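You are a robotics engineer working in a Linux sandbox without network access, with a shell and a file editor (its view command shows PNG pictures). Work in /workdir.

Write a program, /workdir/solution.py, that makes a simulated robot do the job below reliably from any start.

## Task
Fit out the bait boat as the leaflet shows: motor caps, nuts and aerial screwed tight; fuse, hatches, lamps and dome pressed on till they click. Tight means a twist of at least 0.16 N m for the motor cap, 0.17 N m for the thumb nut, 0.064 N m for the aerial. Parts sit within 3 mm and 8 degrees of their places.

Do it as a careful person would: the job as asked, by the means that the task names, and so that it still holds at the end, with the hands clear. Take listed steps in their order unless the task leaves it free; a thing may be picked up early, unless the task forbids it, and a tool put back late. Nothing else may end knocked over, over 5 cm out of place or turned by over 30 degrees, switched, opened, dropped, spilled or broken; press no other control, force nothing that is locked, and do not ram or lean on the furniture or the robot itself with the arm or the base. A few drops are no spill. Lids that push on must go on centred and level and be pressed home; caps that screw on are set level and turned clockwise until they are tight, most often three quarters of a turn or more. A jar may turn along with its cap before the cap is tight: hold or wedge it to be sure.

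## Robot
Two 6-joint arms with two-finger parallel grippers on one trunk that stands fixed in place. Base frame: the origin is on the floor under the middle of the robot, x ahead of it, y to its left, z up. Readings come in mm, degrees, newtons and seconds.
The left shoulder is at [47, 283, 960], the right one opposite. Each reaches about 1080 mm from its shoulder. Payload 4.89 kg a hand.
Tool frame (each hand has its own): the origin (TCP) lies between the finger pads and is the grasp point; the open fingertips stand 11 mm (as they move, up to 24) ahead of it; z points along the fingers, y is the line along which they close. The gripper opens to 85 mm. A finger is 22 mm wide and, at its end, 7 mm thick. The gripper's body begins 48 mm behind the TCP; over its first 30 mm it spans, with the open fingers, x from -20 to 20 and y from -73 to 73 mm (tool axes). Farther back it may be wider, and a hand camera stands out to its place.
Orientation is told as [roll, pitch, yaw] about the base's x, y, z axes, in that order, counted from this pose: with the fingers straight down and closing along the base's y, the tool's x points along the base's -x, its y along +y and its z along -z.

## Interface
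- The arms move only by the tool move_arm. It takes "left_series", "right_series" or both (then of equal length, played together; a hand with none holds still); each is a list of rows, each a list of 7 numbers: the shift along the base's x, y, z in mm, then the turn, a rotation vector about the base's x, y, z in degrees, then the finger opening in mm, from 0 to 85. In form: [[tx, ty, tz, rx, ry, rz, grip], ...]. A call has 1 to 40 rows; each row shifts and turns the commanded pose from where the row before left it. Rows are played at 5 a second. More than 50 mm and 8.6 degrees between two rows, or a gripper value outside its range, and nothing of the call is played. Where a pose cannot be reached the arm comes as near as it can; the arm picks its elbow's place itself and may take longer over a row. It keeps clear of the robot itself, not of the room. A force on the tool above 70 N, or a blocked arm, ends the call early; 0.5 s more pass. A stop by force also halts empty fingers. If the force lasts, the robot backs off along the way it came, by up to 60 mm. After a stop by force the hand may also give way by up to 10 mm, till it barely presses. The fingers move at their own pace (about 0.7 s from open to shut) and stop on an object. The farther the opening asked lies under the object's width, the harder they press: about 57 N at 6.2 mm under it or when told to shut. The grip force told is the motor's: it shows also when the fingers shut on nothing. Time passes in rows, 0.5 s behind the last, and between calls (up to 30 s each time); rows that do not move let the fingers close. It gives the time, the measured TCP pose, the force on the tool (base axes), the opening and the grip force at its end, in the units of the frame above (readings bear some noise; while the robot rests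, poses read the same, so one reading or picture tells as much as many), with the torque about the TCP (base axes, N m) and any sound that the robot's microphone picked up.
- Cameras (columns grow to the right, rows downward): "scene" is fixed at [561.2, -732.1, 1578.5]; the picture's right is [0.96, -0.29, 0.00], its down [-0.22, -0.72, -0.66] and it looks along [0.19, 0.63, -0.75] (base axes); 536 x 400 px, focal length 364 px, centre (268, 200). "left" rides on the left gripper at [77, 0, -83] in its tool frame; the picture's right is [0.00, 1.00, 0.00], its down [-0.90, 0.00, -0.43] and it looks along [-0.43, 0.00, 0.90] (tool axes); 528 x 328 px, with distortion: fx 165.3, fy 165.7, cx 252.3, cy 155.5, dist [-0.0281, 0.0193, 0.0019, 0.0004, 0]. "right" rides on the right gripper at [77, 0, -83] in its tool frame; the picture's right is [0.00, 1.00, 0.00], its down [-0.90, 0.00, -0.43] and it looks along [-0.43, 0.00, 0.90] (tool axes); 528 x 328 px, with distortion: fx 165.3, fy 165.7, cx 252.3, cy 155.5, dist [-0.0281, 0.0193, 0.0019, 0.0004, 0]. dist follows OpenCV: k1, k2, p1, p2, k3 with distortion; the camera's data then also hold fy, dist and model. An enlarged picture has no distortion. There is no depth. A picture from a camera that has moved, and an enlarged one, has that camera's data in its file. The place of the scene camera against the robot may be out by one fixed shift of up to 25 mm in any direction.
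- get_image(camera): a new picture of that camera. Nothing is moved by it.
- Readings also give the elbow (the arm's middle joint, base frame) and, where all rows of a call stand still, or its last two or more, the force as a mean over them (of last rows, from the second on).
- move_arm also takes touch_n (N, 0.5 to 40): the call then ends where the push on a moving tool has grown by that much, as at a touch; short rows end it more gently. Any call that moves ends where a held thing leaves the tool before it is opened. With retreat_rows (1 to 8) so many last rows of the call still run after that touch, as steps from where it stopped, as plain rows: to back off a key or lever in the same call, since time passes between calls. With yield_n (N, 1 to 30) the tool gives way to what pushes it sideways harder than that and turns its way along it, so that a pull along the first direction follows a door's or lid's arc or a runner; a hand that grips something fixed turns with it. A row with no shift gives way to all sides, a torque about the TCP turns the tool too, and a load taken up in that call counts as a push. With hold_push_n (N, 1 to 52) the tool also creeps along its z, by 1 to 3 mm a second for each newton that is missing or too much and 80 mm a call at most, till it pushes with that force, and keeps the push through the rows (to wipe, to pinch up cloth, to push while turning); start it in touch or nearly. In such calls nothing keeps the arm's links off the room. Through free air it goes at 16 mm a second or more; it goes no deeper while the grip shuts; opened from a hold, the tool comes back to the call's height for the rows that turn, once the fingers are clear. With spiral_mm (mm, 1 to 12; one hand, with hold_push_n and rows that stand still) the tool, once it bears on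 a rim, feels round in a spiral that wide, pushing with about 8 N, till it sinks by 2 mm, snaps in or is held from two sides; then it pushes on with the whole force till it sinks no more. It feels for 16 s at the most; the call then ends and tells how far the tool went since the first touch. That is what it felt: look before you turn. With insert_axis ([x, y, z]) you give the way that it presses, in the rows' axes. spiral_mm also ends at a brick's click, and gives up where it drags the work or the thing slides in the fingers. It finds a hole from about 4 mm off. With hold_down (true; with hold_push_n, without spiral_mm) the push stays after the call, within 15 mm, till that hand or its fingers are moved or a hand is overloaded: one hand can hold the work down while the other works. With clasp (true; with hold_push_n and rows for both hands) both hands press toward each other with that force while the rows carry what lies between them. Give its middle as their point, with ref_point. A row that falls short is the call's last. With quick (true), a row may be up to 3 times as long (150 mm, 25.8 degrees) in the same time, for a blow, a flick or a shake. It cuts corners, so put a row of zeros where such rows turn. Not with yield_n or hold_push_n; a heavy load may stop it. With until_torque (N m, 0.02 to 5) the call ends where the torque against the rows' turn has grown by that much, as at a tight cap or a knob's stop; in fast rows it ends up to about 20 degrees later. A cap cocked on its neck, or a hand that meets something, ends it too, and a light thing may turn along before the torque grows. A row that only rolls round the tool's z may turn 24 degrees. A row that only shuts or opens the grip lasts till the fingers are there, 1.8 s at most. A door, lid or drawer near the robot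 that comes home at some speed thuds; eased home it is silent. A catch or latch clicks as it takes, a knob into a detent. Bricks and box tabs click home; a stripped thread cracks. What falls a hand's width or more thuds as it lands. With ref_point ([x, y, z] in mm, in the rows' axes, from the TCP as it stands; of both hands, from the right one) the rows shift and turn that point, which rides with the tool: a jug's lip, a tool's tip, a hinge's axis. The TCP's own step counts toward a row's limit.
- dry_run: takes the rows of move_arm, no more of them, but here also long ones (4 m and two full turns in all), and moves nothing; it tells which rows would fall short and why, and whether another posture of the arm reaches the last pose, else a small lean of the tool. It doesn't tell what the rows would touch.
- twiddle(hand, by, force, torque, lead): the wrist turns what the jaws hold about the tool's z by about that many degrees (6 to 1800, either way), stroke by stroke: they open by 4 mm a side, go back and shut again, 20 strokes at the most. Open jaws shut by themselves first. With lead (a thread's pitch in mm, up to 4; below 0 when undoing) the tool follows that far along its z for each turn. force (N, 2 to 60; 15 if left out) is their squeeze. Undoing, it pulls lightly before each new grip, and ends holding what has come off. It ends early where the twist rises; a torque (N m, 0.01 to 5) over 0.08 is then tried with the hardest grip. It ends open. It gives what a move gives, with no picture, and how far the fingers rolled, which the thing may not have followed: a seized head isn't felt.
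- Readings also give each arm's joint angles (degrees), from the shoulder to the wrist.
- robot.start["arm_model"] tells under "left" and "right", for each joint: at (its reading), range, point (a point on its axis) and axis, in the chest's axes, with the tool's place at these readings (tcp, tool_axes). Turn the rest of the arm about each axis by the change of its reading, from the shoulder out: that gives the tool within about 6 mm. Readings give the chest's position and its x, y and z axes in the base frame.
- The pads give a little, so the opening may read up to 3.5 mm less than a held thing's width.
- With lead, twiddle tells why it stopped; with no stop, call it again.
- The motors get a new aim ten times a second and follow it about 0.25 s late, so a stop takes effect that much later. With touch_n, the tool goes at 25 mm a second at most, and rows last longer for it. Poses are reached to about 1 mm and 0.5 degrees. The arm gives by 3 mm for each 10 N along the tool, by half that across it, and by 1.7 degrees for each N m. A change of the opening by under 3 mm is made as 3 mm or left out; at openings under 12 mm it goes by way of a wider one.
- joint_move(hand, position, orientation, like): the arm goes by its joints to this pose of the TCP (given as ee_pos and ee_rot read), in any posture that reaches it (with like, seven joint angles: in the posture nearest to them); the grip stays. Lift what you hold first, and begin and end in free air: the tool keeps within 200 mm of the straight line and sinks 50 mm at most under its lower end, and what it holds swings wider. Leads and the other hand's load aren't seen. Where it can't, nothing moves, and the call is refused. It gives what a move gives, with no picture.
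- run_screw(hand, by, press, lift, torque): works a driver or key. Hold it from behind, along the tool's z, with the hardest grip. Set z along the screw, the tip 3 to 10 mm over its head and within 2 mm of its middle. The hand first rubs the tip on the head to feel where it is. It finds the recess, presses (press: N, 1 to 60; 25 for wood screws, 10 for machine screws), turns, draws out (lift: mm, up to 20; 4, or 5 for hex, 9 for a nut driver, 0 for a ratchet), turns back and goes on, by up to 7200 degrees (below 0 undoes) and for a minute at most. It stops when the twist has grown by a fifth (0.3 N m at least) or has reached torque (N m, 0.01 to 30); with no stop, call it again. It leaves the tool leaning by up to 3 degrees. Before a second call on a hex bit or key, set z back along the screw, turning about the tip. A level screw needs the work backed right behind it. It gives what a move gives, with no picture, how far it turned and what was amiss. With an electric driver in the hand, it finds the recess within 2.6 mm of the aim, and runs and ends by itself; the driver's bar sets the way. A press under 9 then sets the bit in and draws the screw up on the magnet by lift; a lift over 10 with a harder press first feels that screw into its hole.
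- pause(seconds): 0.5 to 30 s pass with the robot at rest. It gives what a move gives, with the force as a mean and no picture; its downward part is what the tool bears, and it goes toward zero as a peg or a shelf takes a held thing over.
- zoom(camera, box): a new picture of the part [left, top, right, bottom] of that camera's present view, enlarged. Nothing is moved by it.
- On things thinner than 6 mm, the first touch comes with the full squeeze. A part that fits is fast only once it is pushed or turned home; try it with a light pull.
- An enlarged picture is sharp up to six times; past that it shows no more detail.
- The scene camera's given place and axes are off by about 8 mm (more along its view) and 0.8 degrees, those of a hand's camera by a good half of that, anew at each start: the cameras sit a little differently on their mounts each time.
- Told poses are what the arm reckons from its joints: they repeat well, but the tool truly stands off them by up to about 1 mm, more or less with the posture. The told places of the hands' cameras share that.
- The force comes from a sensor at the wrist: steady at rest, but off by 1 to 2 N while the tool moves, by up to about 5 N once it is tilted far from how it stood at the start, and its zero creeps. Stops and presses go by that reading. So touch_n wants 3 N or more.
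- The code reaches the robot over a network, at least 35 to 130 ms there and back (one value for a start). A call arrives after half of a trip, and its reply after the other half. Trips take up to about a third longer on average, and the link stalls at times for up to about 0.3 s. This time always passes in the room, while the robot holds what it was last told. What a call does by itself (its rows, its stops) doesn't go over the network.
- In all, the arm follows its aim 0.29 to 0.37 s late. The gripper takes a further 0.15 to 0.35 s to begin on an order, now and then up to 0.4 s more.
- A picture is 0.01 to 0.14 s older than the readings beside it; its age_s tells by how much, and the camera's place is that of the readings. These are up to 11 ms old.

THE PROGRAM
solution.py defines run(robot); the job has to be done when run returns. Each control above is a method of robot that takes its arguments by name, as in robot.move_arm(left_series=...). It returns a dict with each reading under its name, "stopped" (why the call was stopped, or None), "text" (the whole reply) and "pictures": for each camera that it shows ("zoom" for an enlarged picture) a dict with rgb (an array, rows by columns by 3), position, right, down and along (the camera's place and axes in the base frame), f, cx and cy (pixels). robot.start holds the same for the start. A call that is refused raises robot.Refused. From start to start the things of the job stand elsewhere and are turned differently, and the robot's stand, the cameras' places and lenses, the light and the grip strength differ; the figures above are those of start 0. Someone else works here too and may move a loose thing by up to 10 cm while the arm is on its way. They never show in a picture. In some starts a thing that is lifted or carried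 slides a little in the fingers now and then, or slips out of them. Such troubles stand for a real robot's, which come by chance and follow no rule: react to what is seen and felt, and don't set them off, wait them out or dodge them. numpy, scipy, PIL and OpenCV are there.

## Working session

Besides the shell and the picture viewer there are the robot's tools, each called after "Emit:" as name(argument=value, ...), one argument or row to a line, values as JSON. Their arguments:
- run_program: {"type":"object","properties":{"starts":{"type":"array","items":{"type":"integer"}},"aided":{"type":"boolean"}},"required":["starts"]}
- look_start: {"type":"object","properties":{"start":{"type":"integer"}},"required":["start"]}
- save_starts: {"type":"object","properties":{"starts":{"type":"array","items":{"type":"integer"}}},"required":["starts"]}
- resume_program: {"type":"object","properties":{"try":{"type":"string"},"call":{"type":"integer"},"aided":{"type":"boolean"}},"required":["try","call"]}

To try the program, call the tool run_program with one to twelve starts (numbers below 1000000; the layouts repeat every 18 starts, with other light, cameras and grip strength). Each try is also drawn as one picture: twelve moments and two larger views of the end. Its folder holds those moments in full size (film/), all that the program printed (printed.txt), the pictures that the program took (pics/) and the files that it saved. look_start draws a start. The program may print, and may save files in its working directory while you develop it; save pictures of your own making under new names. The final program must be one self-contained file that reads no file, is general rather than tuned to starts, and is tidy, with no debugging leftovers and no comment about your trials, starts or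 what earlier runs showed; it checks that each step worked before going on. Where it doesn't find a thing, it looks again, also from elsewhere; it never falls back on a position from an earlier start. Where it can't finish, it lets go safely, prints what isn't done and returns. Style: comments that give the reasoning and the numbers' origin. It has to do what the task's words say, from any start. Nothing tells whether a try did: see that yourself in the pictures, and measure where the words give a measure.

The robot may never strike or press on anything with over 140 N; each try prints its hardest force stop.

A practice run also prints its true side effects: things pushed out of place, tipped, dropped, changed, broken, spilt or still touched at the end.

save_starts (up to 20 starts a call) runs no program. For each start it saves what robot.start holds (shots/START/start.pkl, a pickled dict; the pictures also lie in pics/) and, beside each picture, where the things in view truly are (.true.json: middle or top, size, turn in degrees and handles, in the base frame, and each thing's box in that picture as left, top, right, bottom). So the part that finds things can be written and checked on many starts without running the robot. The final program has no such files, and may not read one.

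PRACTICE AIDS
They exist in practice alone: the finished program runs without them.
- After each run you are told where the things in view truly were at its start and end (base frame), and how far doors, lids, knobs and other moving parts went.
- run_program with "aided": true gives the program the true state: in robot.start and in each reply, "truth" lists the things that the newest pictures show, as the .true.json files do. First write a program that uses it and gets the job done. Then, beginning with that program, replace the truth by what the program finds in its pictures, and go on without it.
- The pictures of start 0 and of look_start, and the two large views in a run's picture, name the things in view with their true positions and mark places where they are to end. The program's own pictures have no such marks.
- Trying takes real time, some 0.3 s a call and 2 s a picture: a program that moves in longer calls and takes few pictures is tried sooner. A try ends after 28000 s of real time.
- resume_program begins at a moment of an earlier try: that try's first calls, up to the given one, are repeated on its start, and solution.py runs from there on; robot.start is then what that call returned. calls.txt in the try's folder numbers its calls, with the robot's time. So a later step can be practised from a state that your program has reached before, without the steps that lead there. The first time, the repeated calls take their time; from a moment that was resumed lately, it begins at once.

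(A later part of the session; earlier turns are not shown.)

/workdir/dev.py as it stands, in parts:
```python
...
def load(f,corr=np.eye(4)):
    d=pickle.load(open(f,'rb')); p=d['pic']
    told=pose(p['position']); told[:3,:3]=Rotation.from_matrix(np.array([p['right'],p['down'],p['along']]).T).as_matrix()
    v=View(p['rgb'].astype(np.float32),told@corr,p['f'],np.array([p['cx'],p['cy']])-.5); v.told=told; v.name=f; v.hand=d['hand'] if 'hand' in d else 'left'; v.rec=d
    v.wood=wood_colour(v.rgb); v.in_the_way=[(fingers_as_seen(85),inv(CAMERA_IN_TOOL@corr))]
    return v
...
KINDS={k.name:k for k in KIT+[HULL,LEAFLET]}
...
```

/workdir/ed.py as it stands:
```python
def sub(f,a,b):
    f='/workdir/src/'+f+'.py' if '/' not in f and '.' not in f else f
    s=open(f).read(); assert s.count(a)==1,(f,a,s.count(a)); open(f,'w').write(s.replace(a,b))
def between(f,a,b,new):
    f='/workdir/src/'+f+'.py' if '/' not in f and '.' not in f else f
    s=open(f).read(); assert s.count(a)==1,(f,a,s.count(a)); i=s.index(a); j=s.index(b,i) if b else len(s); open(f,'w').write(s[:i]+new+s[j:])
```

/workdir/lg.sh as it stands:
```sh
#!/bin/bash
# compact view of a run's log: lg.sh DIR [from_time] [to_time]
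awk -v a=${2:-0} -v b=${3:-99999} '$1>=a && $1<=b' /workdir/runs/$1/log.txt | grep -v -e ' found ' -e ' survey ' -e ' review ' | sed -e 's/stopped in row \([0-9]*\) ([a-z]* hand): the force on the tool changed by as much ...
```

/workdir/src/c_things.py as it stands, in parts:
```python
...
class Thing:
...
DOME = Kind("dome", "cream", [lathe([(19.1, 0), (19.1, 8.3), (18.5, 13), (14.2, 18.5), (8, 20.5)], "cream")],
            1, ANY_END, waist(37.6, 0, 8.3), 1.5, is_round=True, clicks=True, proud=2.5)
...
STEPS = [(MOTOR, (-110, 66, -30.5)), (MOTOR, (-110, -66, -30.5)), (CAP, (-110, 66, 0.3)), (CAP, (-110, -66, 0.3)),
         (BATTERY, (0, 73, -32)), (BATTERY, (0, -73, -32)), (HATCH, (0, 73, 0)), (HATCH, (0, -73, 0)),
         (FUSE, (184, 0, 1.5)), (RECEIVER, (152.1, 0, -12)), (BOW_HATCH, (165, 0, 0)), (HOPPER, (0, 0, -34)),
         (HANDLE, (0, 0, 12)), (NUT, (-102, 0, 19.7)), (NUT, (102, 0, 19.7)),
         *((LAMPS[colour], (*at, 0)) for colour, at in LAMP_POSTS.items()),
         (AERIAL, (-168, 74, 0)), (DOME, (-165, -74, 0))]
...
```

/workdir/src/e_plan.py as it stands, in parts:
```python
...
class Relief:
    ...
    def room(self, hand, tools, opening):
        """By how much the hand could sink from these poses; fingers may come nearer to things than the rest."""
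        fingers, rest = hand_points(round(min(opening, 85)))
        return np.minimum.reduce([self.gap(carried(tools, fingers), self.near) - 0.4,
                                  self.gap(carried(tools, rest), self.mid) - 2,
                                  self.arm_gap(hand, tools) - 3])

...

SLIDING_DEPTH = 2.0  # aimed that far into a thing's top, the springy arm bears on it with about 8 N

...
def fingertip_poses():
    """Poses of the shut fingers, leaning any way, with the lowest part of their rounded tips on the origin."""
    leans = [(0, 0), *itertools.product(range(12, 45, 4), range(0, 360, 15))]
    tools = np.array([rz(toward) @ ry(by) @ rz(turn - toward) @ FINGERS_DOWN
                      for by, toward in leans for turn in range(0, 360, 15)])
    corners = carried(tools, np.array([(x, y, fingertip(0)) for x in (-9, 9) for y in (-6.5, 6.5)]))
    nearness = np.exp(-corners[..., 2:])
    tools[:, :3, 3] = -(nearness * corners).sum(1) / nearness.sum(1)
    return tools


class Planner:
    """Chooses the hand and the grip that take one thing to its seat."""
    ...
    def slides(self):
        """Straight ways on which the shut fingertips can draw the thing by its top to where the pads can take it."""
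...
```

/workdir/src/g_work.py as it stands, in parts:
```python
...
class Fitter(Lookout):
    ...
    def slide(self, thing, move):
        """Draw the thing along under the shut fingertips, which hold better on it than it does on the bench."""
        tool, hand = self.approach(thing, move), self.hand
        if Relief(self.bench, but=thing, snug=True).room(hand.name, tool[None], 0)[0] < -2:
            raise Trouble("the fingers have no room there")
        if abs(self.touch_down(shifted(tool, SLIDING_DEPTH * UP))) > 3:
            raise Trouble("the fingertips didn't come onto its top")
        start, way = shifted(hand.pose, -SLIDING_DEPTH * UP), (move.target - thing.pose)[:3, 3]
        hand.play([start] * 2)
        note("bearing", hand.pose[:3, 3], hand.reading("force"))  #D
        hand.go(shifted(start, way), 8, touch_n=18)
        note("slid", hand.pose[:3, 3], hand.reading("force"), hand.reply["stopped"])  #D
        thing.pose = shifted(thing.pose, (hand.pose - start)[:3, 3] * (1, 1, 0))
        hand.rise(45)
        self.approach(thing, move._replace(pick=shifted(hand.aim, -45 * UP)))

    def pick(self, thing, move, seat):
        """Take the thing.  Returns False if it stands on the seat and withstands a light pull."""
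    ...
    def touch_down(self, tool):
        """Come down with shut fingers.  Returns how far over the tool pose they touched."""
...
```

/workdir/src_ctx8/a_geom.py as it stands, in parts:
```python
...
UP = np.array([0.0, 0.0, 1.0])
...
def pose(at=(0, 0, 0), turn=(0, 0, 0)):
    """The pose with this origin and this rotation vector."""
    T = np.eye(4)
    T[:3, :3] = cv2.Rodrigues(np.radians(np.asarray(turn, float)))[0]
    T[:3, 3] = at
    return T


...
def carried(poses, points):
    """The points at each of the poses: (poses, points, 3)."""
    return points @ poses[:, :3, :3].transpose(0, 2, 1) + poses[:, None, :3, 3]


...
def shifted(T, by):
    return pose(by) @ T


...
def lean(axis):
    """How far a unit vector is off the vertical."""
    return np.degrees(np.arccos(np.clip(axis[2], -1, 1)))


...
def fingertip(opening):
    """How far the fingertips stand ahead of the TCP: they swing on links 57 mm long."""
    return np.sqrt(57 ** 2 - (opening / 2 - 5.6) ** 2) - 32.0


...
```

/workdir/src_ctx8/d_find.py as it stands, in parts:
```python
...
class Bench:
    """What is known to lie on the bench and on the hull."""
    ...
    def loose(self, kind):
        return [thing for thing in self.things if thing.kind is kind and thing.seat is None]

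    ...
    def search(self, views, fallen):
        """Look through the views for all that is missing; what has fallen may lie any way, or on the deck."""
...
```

```bash
cd /workdir; for s in 72 90 108 126; do echo == $s; W=170 ./lg.sh 018_start$s 60 | head -60; done
```

```text
== 72
 64.7 calibrated right 0 0.94 [-0.8 1.54 2.37 -0.12 -0.1 -0.59 0.45 1.95 0.46 -0.06] [-0.13 2.57 2.06 0.01 -0.18 -0.63 0.48 1.82 1.01 -0.05] [v013]
 64.7 aerial on block 0.85 
 64.7 WAY OUT dome left 10.2 slide [982.62 -0.63 751.7 ] [982.62 239.37 741.45] 
 102.2 seen [980.9 -0.62 751.7 ] [-1.72 0.01 -0. ] 0.0 [v014]
 111.0 touch down left [-0.08 -0.45 -4.65] 28 [0.7 2.2 -0.3] 
 111.0 TROUBLE motor the fingertips didn't come onto its top 
 113.5 WAY OUT dome right 11.0 slide [980.9 -0.62 751.7 ] [1006.94 -148.35 741.45] 
 132.1 seen [982.19 1.47 751.7 ] [1.29 2.1 -0. ] -0.0 [v015]
 141.1 touch down right [-0.03 0.26 -3.98] 32 [0. -0.8 0.9] 
 141.1 TROUBLE motor the fingertips didn't come onto its top 
 143.4 WAY OUT dome left 14.1 slide [982.19 1.47 751.7 ] [982.19 241.47 741.45] 
 161.8 seen [980.15 -0.39 751.7 ] [-2.04 -1.87 -0. ] -0.0 [v016]
 170.6 touch down left [-0.03 -0.49 -4.85] 28 [0.5 2.3 -0.2] 
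 170.6 TROUBLE motor the fingertips didn't come onto its top 
 172.9 MOVE motor left cost 1.2 to seat lean 0 0 [647.29 283.85 769. ] 
 179.9 seen [647.37 284.92 769. ] [0.07 1.08 -0. ] -0.0 [v017]
 186.7 came down [0.13 0.18 -0.33] 52 [0.4 0.3 0.2] None 
 188.7 gripped 28.1 for 28 [0. 0.5 0.2] 
 192.2 load [0.06 0.77 -0.19 0.09 0.43 -0. ] 0.9 [v018][v019]
 192.2 hull [814.07 24.92 833.04] [-1.83 -1.77 -0.41 0.03 -0.29 0.03] 0.96 
 197.9 touched [0.65 -0.22 1.31] [0.35 -0.22 0.37] entry 39.6 [-0.2 0.4 0.7] True 
 202.1 hull [814.25 24.62 833.09] [0.3 0.18 -0.36 -0.11 -0.27 0.03] 0.95 [v020]
 202.1 on seat motor [0.61 0.2 0.48] [-0.12 0.31 0. ] 0.85 
 202.1 MOVE dome left cost 10.7 to bench lean 32 None [980.15 -0.39 751.7 ] 
 213.4 seen [979.47 2.42 751.7 ] [-0.68 2.82 -0. ] 0.0 [v021]
 222.2 touch down left [-0.6 0.34 -4.98] 32 [0.4 2.8 -0.6] 
 222.2 TROUBLE dome the fingertips didn't come onto its top 
 224.4 MOVE dome right cost 10.9 to bench lean 28 None [979.47 2.42 751.7 ] 
 241.4 seen [980.61 4.09 751.7 ] [1.15 1.66 -0. ] -0.0 [v022]
 250.2 touch down right [0.01 -0.31 -3.55] 28 [-0.6 -0.7 1.2] 
 250.2 TROUBLE dome the fingertips didn't come onto its top 
 252.5 MOVE dome left cost 11.8 to bench lean 24 None [980.61 4.09 751.7 ] 
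 270.0 seen [978.31 2.63 751.7 ] [-2.3 -1.45 -0. ] 0.0 [v023]
 278.8 touch down left [-0.38 0.52 -4.25] 24 [0.4 1.9 -0.6] 
 278.8 TROUBLE dome the fingertips didn't come onto its top 
 281.1 MOVE dome left cost 14.6 to bench lean 32 None [978.31 2.63 751.7 ] 
 284.7 seen [978.35 5.63 751.7 ] [0.03 3. -0. ] -0.0 [v024]
 293.4 touch down left [0.02 0.44 -5.08] 32 [0.4 3.2 -0.8] 
 293.4 TROUBLE dome the fingertips didn't come onto its top 
 296.1 MOVE dome right cost 13.1 to bench lean 40 None [978.35 5.63 751.7 ] 
 313.1 seen [979.33 6.44 751.7 ] [0.98 0.81 0. ] 0.0 [v025]
 321.7 touch down right [-0.61 -0.2 -4.37] 40 [-0.1 -0.6 0.9] 
 321.7 TROUBLE dome the fingertips didn't come onto its top 
 324.4 MOVE dome right cost 15.1 to bench lean 28 None [979.33 6.44 751.7 ] 
 327.9 seen [979.05 4.28 751.7 ] [-0.29 -2.16 -0. ] 0.0 [v026]
 336.6 touch down right [-0.22 -0.2 -3.75] 28 [-0.7 -1. 1.4] 
 336.6 TROUBLE dome the fingertips didn't come onto its top 
 338.9 MOVE dome left cost 14.8 to bench lean 24 None [979.05 4.28 751.7 ] 
 356.3 seen [977.13 1.42 751.7 ] [-1.92 -2.86 -0. ] -0.0 [v027]
 365.3 touch down left [-0.75 -0.63 -4.05] 24 [0.5 1.5 -1.1] 
 365.3 TROUBLE dome the fingertips didn't come onto its top 
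 367.6 MOVE dome right cost 11.3 to bench lean 24 None [977.13 1.42 751.7 ] 
 385.6 seen [978.01 3.64 751.7 ] [0.88 2.22 0. ] 0.0 [v028]
 394.1 touch down right [0.13 0.22 -2.48] 24 [-0.9 -0.9 1.4] 
 395.1 bearing [976.6 4.9 785.9] [-1.2 -1. 3.8] 
 400.6 slid [1016.3 -110. 785.7] [-1.7 0.8 4.7] None 
 412.4 seen [1017.92 -102.97 751.7 ] [0.21 8.29 0. ] -0.0 [v029]
 412.4 MOVE dome right cost 8.3 to seat lean 30 30 [1017.92 -102.97 751.7 ] 
 414.7 seen [1017.87 -103.15 751.7 ] [-0.04 -0.19 0. ] 0.0 [v030]
 423.8 came down [0.21 0.11 0.14] 61.6 [-1. -0.9 0.4] None 
== 90
 64.5 calibrated right 0 0.94 [3.07 1.48 -7.26 -0.17 -0.59 0.18 0.19 -0.89 -0.35 -0.08] [2.45 2.6 -7.32 -0.02 -0.51 0.2 0.22 -0.9 -0.03 -0.05] [v013]
 64.5 aerial on block 0.84 
 64.5 WAY OUT thumb nut left 14.0 [695.06 -15.16 746.49] [844.6 270.81 740.98] 
 98.9 seen [695.59 -15.61 746.49] [0.53 -0.45 -0. ] 0.0 [v014]
 107.9 came down [-0.46 -0.26 -0.26] 48.0 [0.4 0.4 -0.1] None 
 109.5 gripped 24.4 for 24.0 [0.4 0.1 0.1] 
 115.5 load [0.24 -0.33 0.59 0. 0.13 0. ] 0.98 [v015][v016]
 118.6 set down [0.51 -0.23 -0.54] TOUCH 
 120.9 WAY OUT dome left 10.1 slide [983.33 2.2 751.23] [983.33 242.2 740.98] 
 127.7 seen [982.87 2.17 751.23] [-0.47 -0.03 -0. ] -0.0 [v017]
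 136.2 touch down left [-0.44 -0.45 -3.68] 28 [-1. 0.2 1.1] 
 136.2 TROUBLE motor the fingertips didn't come onto its top 
 138.5 WAY OUT dome right 11.1 slide [982.87 2.17 751.23] [1023.91 -110.59 740.98] 
 156.3 seen [980.74 4.78 751.23] [-2.12 2.61 0. ] -0.0 [v018]
 165.0 touch down right [-0.92 -0.1 -2.76] 32 [-1.7 -0.7 2.4] 
 166.1 bearing [980. -1.7 784.8] [-0.5 -2.4 4.1] 
 171.7 slid [1023.6 -116.8 784.3] [-2.3 0.3 4.9] None 
 174.1 seen [1022.43 -99.87 751.23] [-2.21 10.45 0. ] 0.0 [v019]
 174.1 MOVE motor left cost 1.2 to seat lean 0 0 [647.92 286.9 768.53] 
 186.4 seen [648.07 286.02 768.53] [0.15 -0.88 -0. ] 0.0 [v020]
 193.1 came down [-0.27 0.28 0.24] 52 [0.5 -0.2 0. ] None 
 194.8 gripped 28.0 for 28 [0.6 -0.3 0.1] 
 198.3 load [-0.05 -0.03 -0.53 -0.16 0.31 0. ] 0.87 [v021][v022]
 198.3 hull [815.46 25.83 833.01] [-0.02 0.86 0.02 0.04 0.07 0.01] 0.96 
 204.1 touched [0.39 -0.01 0.82] [0.08 0.14 -0.02] entry 39.6 [-0.2 -0.2 0.2] True 
 208.3 hull [815.54 25.75 833.2 ] [0.08 0.08 0.21 -0.09 0.01 0.04] 0.93 [v023]
 208.3 on seat motor [0.24 0.6 0.43] [-0.15 0.41 0. ] 0.82 
 208.3 MOVE dome right cost 8.6 to seat lean 30 30 [1022.43 -99.87 751.23] 
 221.5 seen [1022.23 -100.74 751.23] [-0.2 -0.88 0. ] -0.0 [v024]
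 230.4 came down [0.85 -0.19 -0.39] 61.6 [-1.5 -1.6 1. ] None 
 232.4 gripped 38.0 for 37.6 [-1. -1.5 1.2] 
 243.0 load [-0.45 -0.36 0.03 0.02 -0.02 0.01] 0.98 [v025][v026]
 243.0 hull [813.78 26.3 833.07] [-0.55 -1.76 0.09 -0.08 -0.06 -0.1 ] 0.92 
 246.9 touched [-0.19 0.61 1.16] [-0.33 0.06 0.3 ] entry 7.8 [-0.8 -0.7 1.7] True 
 248.8 pushed 16 [737.3 193.1 861.3] [-7.1 -3. 16.3] None 
 250.6 eased [737. 193.1 861.5] [-1. -0.6 1.8] 
 254.2 hull [814.08 26.19 833.12] [0.11 0.29 0.14 0.06 -0.04 0.04] 0.95 [v027]
 254.2 on seat dome [0.19 0.13 0.68] [0.03 0.04 0. ] 1.0 
 265.1 touch down right [-0.43 -0.38 -2.8 ] 8 [0.4 -0.1 1.8] 
 266.9 pushed 20 [737.3 188.6 877.1] [-4.9 -4.4 18.7] None 
 268.8 heard: snap 
 268.8 pushed 32 [737. 188.8 876.1] [-8.5 -8.3 31.8] None 
 270.6 eased [737.7 189.1 876.5] [0. -0.3 2.6] 
== 108
 64.3 calibrated right 0 0.93 [3.42 1.16 5.43 -0.1 0.13 0.06 0.34 -1.9 -1.3 -0.08] [2.23 1.63 5.61 -0.03 0.29 0.11 0.38 -1.79 -1.42 -0.06] [v013]
 64.3 aerial on block 0.84 
 64.3 WAY OUT thumb nut left 14.0 [695.41 -16.66 746.17] [844.53 269.33 740.66] 
 98.1 seen [696.99 -17.06 746.17] [1.58 -0.4 0. ] 0.0 [v014]
 108.9 came down [-0.56 0.44 0.26] 48.0 [0.7 -0.5 -0.1] None 
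 110.4 gripped 24.5 for 24.0 [-0.2 -0.3 1.3] 
 116.4 load [-0.01 -0.23 -0.18 0.02 -0.11 -0. ] 0.97 [v015][v016]
 119.7 set down [-0.37 -0.01 0.08] TOUCH 
 122.2 WAY OUT dome left 10.2 slide [983.5 0.33 750.91] [983.5 240.33 740.66] 
 129.0 seen [982.79 1. 750.91] [-0.72 0.67 0. ] -0.0 [v017]
 137.8 touch down left [-0.16 0.22 -2.66] 28 [1.4 -0.1 1.3] 
 138.9 bearing [983.7 6.3 784.9] [0.7 0.5 4.1] 
 149.2 slid [984.2 246. 782.5] [0.7 -0.7 0.3] None 
 152.3 seen [985.39 220.02 750.91] [2.1 -20.68 0. ] 0.0 [v018]
 152.3 MOVE motor left cost 1.2 to seat lean 0 0 [649.25 286.15 768.21] 
 159.4 seen [649.54 285.49 768.21] [0.29 -0.66 0. ] 0.0 [v019]
 166.1 came down [-0.04 0.61 -0.34] 52 [-0.1 -0.2 0.3] None 
 167.6 gripped 28.1 for 28 [0.3 -0.5 0.6] 
 171.2 load [-0.03 -0.43 -0.92 -0.19 0.37 0. ] 0.87 [v020][v021]
 171.2 hull [816.2 24.88 833.45] [-0.55 1.67 0.78 0.17 0.12 -0.03] 0.94 
 177.1 touched [0.36 -0.06 0.11] [0.34 -0.1 -0.05] entry 39.6 [0.7 -0.5 1.5] True 
 181.5 hull [816.56 24.95 833.5 ] [-0.07 0.36 0.83 0.02 0.09 0.04] 0.91 [v022]
 181.5 on seat motor [-0.08 0.41 0.28] [-0.03 0.14 0. ] 0.78 
 181.5 MOVE dome left cost 4.2 to seat lean 15 15 [985.39 220.02 750.91] 
 186.3 seen [986.78 219.18 750.91] [1.39 -0.84 0. ] -0.0 [v023]
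 195.6 came down [-0.37 0.2 -0.46] 61.6 [0.3 0.1 0.8] None 
 197.1 gripped 37.1 for 37.6 [0.4 -0.1 1.1] 
 202.9 load [0.11 -0.85 0.05 0.01 0.12 -0.01] 0.79 [v024][v025]
 202.9 load [0.17 -0.84 0.38 0.16 3.12 -0.03] 0.86 
 202.9 load [0.23 -0.84 0.28 0.18 3.39 -0.06] 0.86 
 202.9 hull [817.46 25.52 832.85] [-0.57 0.9 0.18 -0.02 0.19 0.27] 0.91 
 206.9 touched [-0.3 0.94 0.47] [-0.21 -0.04 -0.15] entry 7.8 [-0.6 0.1 2.1] True 
 208.8 pushed 18 [741.7 191.6 860.4] [-2.3 -0.6 19. ] None 
 210.7 heard: snap 
 210.7 pushed 34 [741.3 191.4 859.4] [-6.2 1.4 33.9] None 
 212.6 eased [741.4 191.4 859.5] [-1.9 0.8 4.1] 
== 126
 65.2 calibrated right 0 0.96 [-1.64 0.53 4.8 -0.33 0.34 0. 1. 0.31 0.42 0.01] [-0.91 1.34 5.26 -0.18 0.24 -0.02 1.01 0.32 0.21 -0.01] [v013]
 65.2 aerial on block 0.92 
 65.2 WAY OUT dome left 10.1 slide [981.64 0.35 751.77] [981.64 240.35 741.52] 
 103.0 seen [980.79 0.55 751.77] [-0.85 0.2 0. ] -0.0 [v014]
 111.8 touch down left [-0.57 -0.02 -4.01] 28 [-0.8 -0.8 2.5] 
 111.8 TROUBLE motor the fingertips didn't come onto its top 
 114.1 WAY OUT dome right 10.8 slide [980.79 0.55 751.77] [1021.83 -112.22 741.52] 
 132.8 seen [980.44 3. 751.77] [-0.35 2.45 -0. ] -0.0 [v015]
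 141.6 touch down right [0.68 0.19 -4.2 ] 32 [-1.2 0.9 0.8] 
 141.6 TROUBLE motor the fingertips didn't come onto its top 
 143.9 WAY OUT dome left 13.9 slide [980.44 3. 751.77] [980.44 243. 741.52] 
 162.3 seen [979.52 1.28 751.77] [-0.92 -1.72 -0. ] -0.0 [v016]
 170.8 touch down left [-0.51 0.02 -3.64] 24 [-0.1 -0.6 1.9] 
 170.8 TROUBLE motor the fingertips didn't come onto its top 
 173.1 MOVE motor left cost 1.2 to seat lean 0 0 [646.17 285.56 769.07] 
 179.9 seen [647.62 285.85 769.07] [1.46 0.28 0. ] 0.0 [v017]
 186.6 came down [0.38 -0.05 0.21] 52 [0.2 0.6 -0.1] None 
 188.1 gripped 28.0 for 28 [0.2 0.2 0.3] 
 191.6 load [-0.64 0.88 -1.06 0.05 0.83 -0. ] 0.88 [v018][v019]
 191.6 hull [814.11 25.78 834.25] [-2.05 0.18 0.73 -0.1 -0.16 -0. ] 0.94 
 197.2 touched [0.35 -0.2 1.37] [-0.25 -0.15 0.21] entry 39.6 [-0.3 0.2 1.2] True 
 201.7 hull [814.06 25.37 833.96] [0.41 -0.06 0.44 -0.17 -0.14 0.03] 0.88 [v020]
 201.7 on seat motor [0.11 0.15 0.23] [0.28 0.42 -0. ] 0.79 
 201.7 MOVE dome left cost 10.6 to bench lean 32 None [979.52 1.28 751.77] 
 213.1 seen [978.77 4.06 751.77] [-0.75 2.78 0. ] -0.0 [v021]
 222.0 touch down left [-0.21 0.31 -4.04] 32 [0.8 -1.3 1.9] 
 222.0 TROUBLE dome the fingertips didn't come onto its top 
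 224.9 MOVE dome left cost 10.8 to bench lean 24 None [978.77 4.06 751.77] 
 228.2 seen [978.35 6.66 751.77] [-0.42 2.6 -0. ] 0.0 [v022]
 237.0 touch down left [0.32 -0.08 -3.01] 24 [-0.8 -0.5 1.7] 
 237.0 TROUBLE dome the fingertips didn't come onto its top 
 239.3 MOVE dome right cost 10.9 to bench lean 28 None [978.35 6.66 751.77] 
 256.6 seen [977.61 9.5 751.77] [-0.74 2.84 -0. ] 0.0 [v023]
 265.6 touch down right [-0.49 -0.03 -3.91] 28 [-1.1 1.3 1.4] 
 265.6 TROUBLE dome the fingertips didn't come onto its top 
 268.0 MOVE dome right cost 11.3 to bench lean 40 None [977.61 9.5 751.77] 
 271.5 seen [977.42 6.45 751.77] [-0.19 -3.06 -0. ] -0.0 [v024]
 280.2 touch down right [-0.4 -0.7 -5.03] 40 [-1.1 2. 0.8] 
 280.2 TROUBLE dome the fingertips didn't come onto its top 
 282.6 MOVE dome right cost 13.3 to bench lean 40 None [977.42 6.45 751.77] 
 290.2 seen [978.63 5. 751.77] [1.2 -1.44 0. ] 0.0 [v025]
 298.8 touch down right [0.1 -0.06 -4.63] 40 [-1.3 1.6 0.9] 
 298.8 TROUBLE dome the fingertips didn't come onto its top 
 301.1 MOVE dome right cost 14.9 to bench lean 28 None [978.63 5. 751.77] 
 309.1 seen [976.76 2.52 751.77] [-1.87 -2.48 -0. ] -0.0 [v026]
 318.1 touch down right [0.26 0.06 -3.91] 28 [-1.2 0.8 0.7] 
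 318.1 TROUBLE dome the fingertips didn't come onto its top 
 320.9 MOVE dome right cost 15.1 to bench lean 40 None [976.76 2.52 751.77] 
 324.6 seen [976.36 -0.52 751.77] [-0.41 -3.05 -0. ] 0.0 [v027]
 333.2 touch down right [-0.23 -0.83 -4.83] 40 [-1.1 1.7 1.2] 
 333.2 TROUBLE dome the fingertips didn't come onto its top 
 335.5 MOVE dome left cost 14.5 to bench lean 32 None [976.36 -0.52 751.77] 
 352.5 seen [975.18 -1.44 751.77] [-1.18 -0.92 0. ] -0.0 [v028]
 361.3 touch down left [0.39 0.51 -4.14] 32 [0.8 -0.3 3.1] 
 361.3 TROUBLE dome the fingertips didn't come onto its top 
 363.6 MOVE dome left cost 18.7 to bench lean 32 None [975.18 -1.44 751.77] 
 366.9 seen [974.46 1.58 751.77] [-0.71 3.02 0. ] -0.0 [v029]
 375.7 touch down left [-0.1 0.48 -4.24] 32 [0.6 -0.5 1.3] 
 375.7 TROUBLE dome the fingertips didn't come onto its top 
 378.0 MOVE dome right cost 18.3 to bench lean 24 None [974.46 1.58 751.77] 
```

```bash
cd /workdir && cat > e8.py <<'EOF'
from ed import *
sub('e_plan','''SLIDING_DEPTH = 2.0  # aimed that far into a thing's top, the springy arm bears on it with about 8 N''',
'''SLIDING_DEPTH = 2.5  # aimed that far into a thing's top, the springy arm bears on it with about 5 N''')
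sub('e_plan','''    corners = carried(tools, np.array([(x, y, fingertip(0)) for x in (-9, 9) for y in (-6.5, 6.5)]))''',
'''    corners = carried(tools, np.array([(x, y, fingertip(0) - 2) for x in (-7, 7) for y in (-6, 6)]))''')
sub('g_work','''        if abs(self.touch_down(shifted(tool, SLIDING_DEPTH * UP))) > 3:''','''        if not -5.5 < self.touch_down(shifted(tool, SLIDING_DEPTH * UP)) < 4:''')
sub('g_work','''room(hand.name, tool[None], 0)[0] < -2:''','''room(hand.name, tool[None], 0)[0] < -3:''')
EOF
python3 e8.py; cat > t58.py <<'EOF'
from dev import *
import time
L=pickle.load(open('layouts.pkl','rb'))
rng=np.random.default_rng(0)
for trial in range(10):
    B=Bench(L[0][0][1]@pose((*rng.normal(0,1.5,2),0),(0,0,rng.normal(0,.5)))); B.things+=[Thing(KINDS[n],shifted(T,(*rng.normal(0,2,2),0))) for n,T in L[0][1:]]; B.search([],False)
    d=B.loose(DOME)[0]; t0=time.time()
    P=Planner(B,d,pose(STEPS[-1][1]))
    ms=sorted(P.slides(),key=first)
    print(trial,len(ms),round(time.time()-t0,1),d.middle,[ (round(m.cost,1),m.hand,round(lean(-m.pick[:3,2])),(m.target-d.pose)[:2,3].round()) for m in ms[:2]])
EOF
python3 t58.py
```

```text
0 3 1.8 [980.83  -0.42 751.52] [(np.float64(10.9), 'right', 28, array([  26., -148.])), (np.float64(11.3), 'right', 24, array([ 36., -99.]))]
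1 2 1.2 [986.32  -2.15 751.52] [(np.float64(11.4), 'right', 28, array([  26., -148.])), (np.float64(12.0), 'right', 32, array([  26., -148.]))]
2 1 1.2 [984.37   0.64 751.52] [(np.float64(11.5), 'right', 32, array([   0., -135.]))]
3 0 1.2 [985.97   2.33 751.52] []
4 1 1.3 [983.81   0.48 751.52] [(np.float64(9.2), 'right', 32, array([ -67., -183.]))]
5 3 1.5 [980.55  -0.2  751.52] [(np.float64(9.0), 'right', 32, array([ -72., -197.])), (np.float64(10.4), 'right', 28, array([   0., -135.]))]
6 1 1.4 [983.5   -0.03 751.52] [(np.float64(9.1), 'right', 32, array([ -67., -183.]))]
7 1 1.1 [981.94   0.93 751.52] [(np.float64(11.2), 'right', 32, array([   0., -135.]))]
8 1 1.4 [986.91  -2.19 751.52] [(np.float64(10.9), 'right', 28, array([   0., -135.]))]
9 1 1.1 [983.28   1.35 751.52] [(np.float64(11.8), 'right', 32, array([  26., -148.]))]
```

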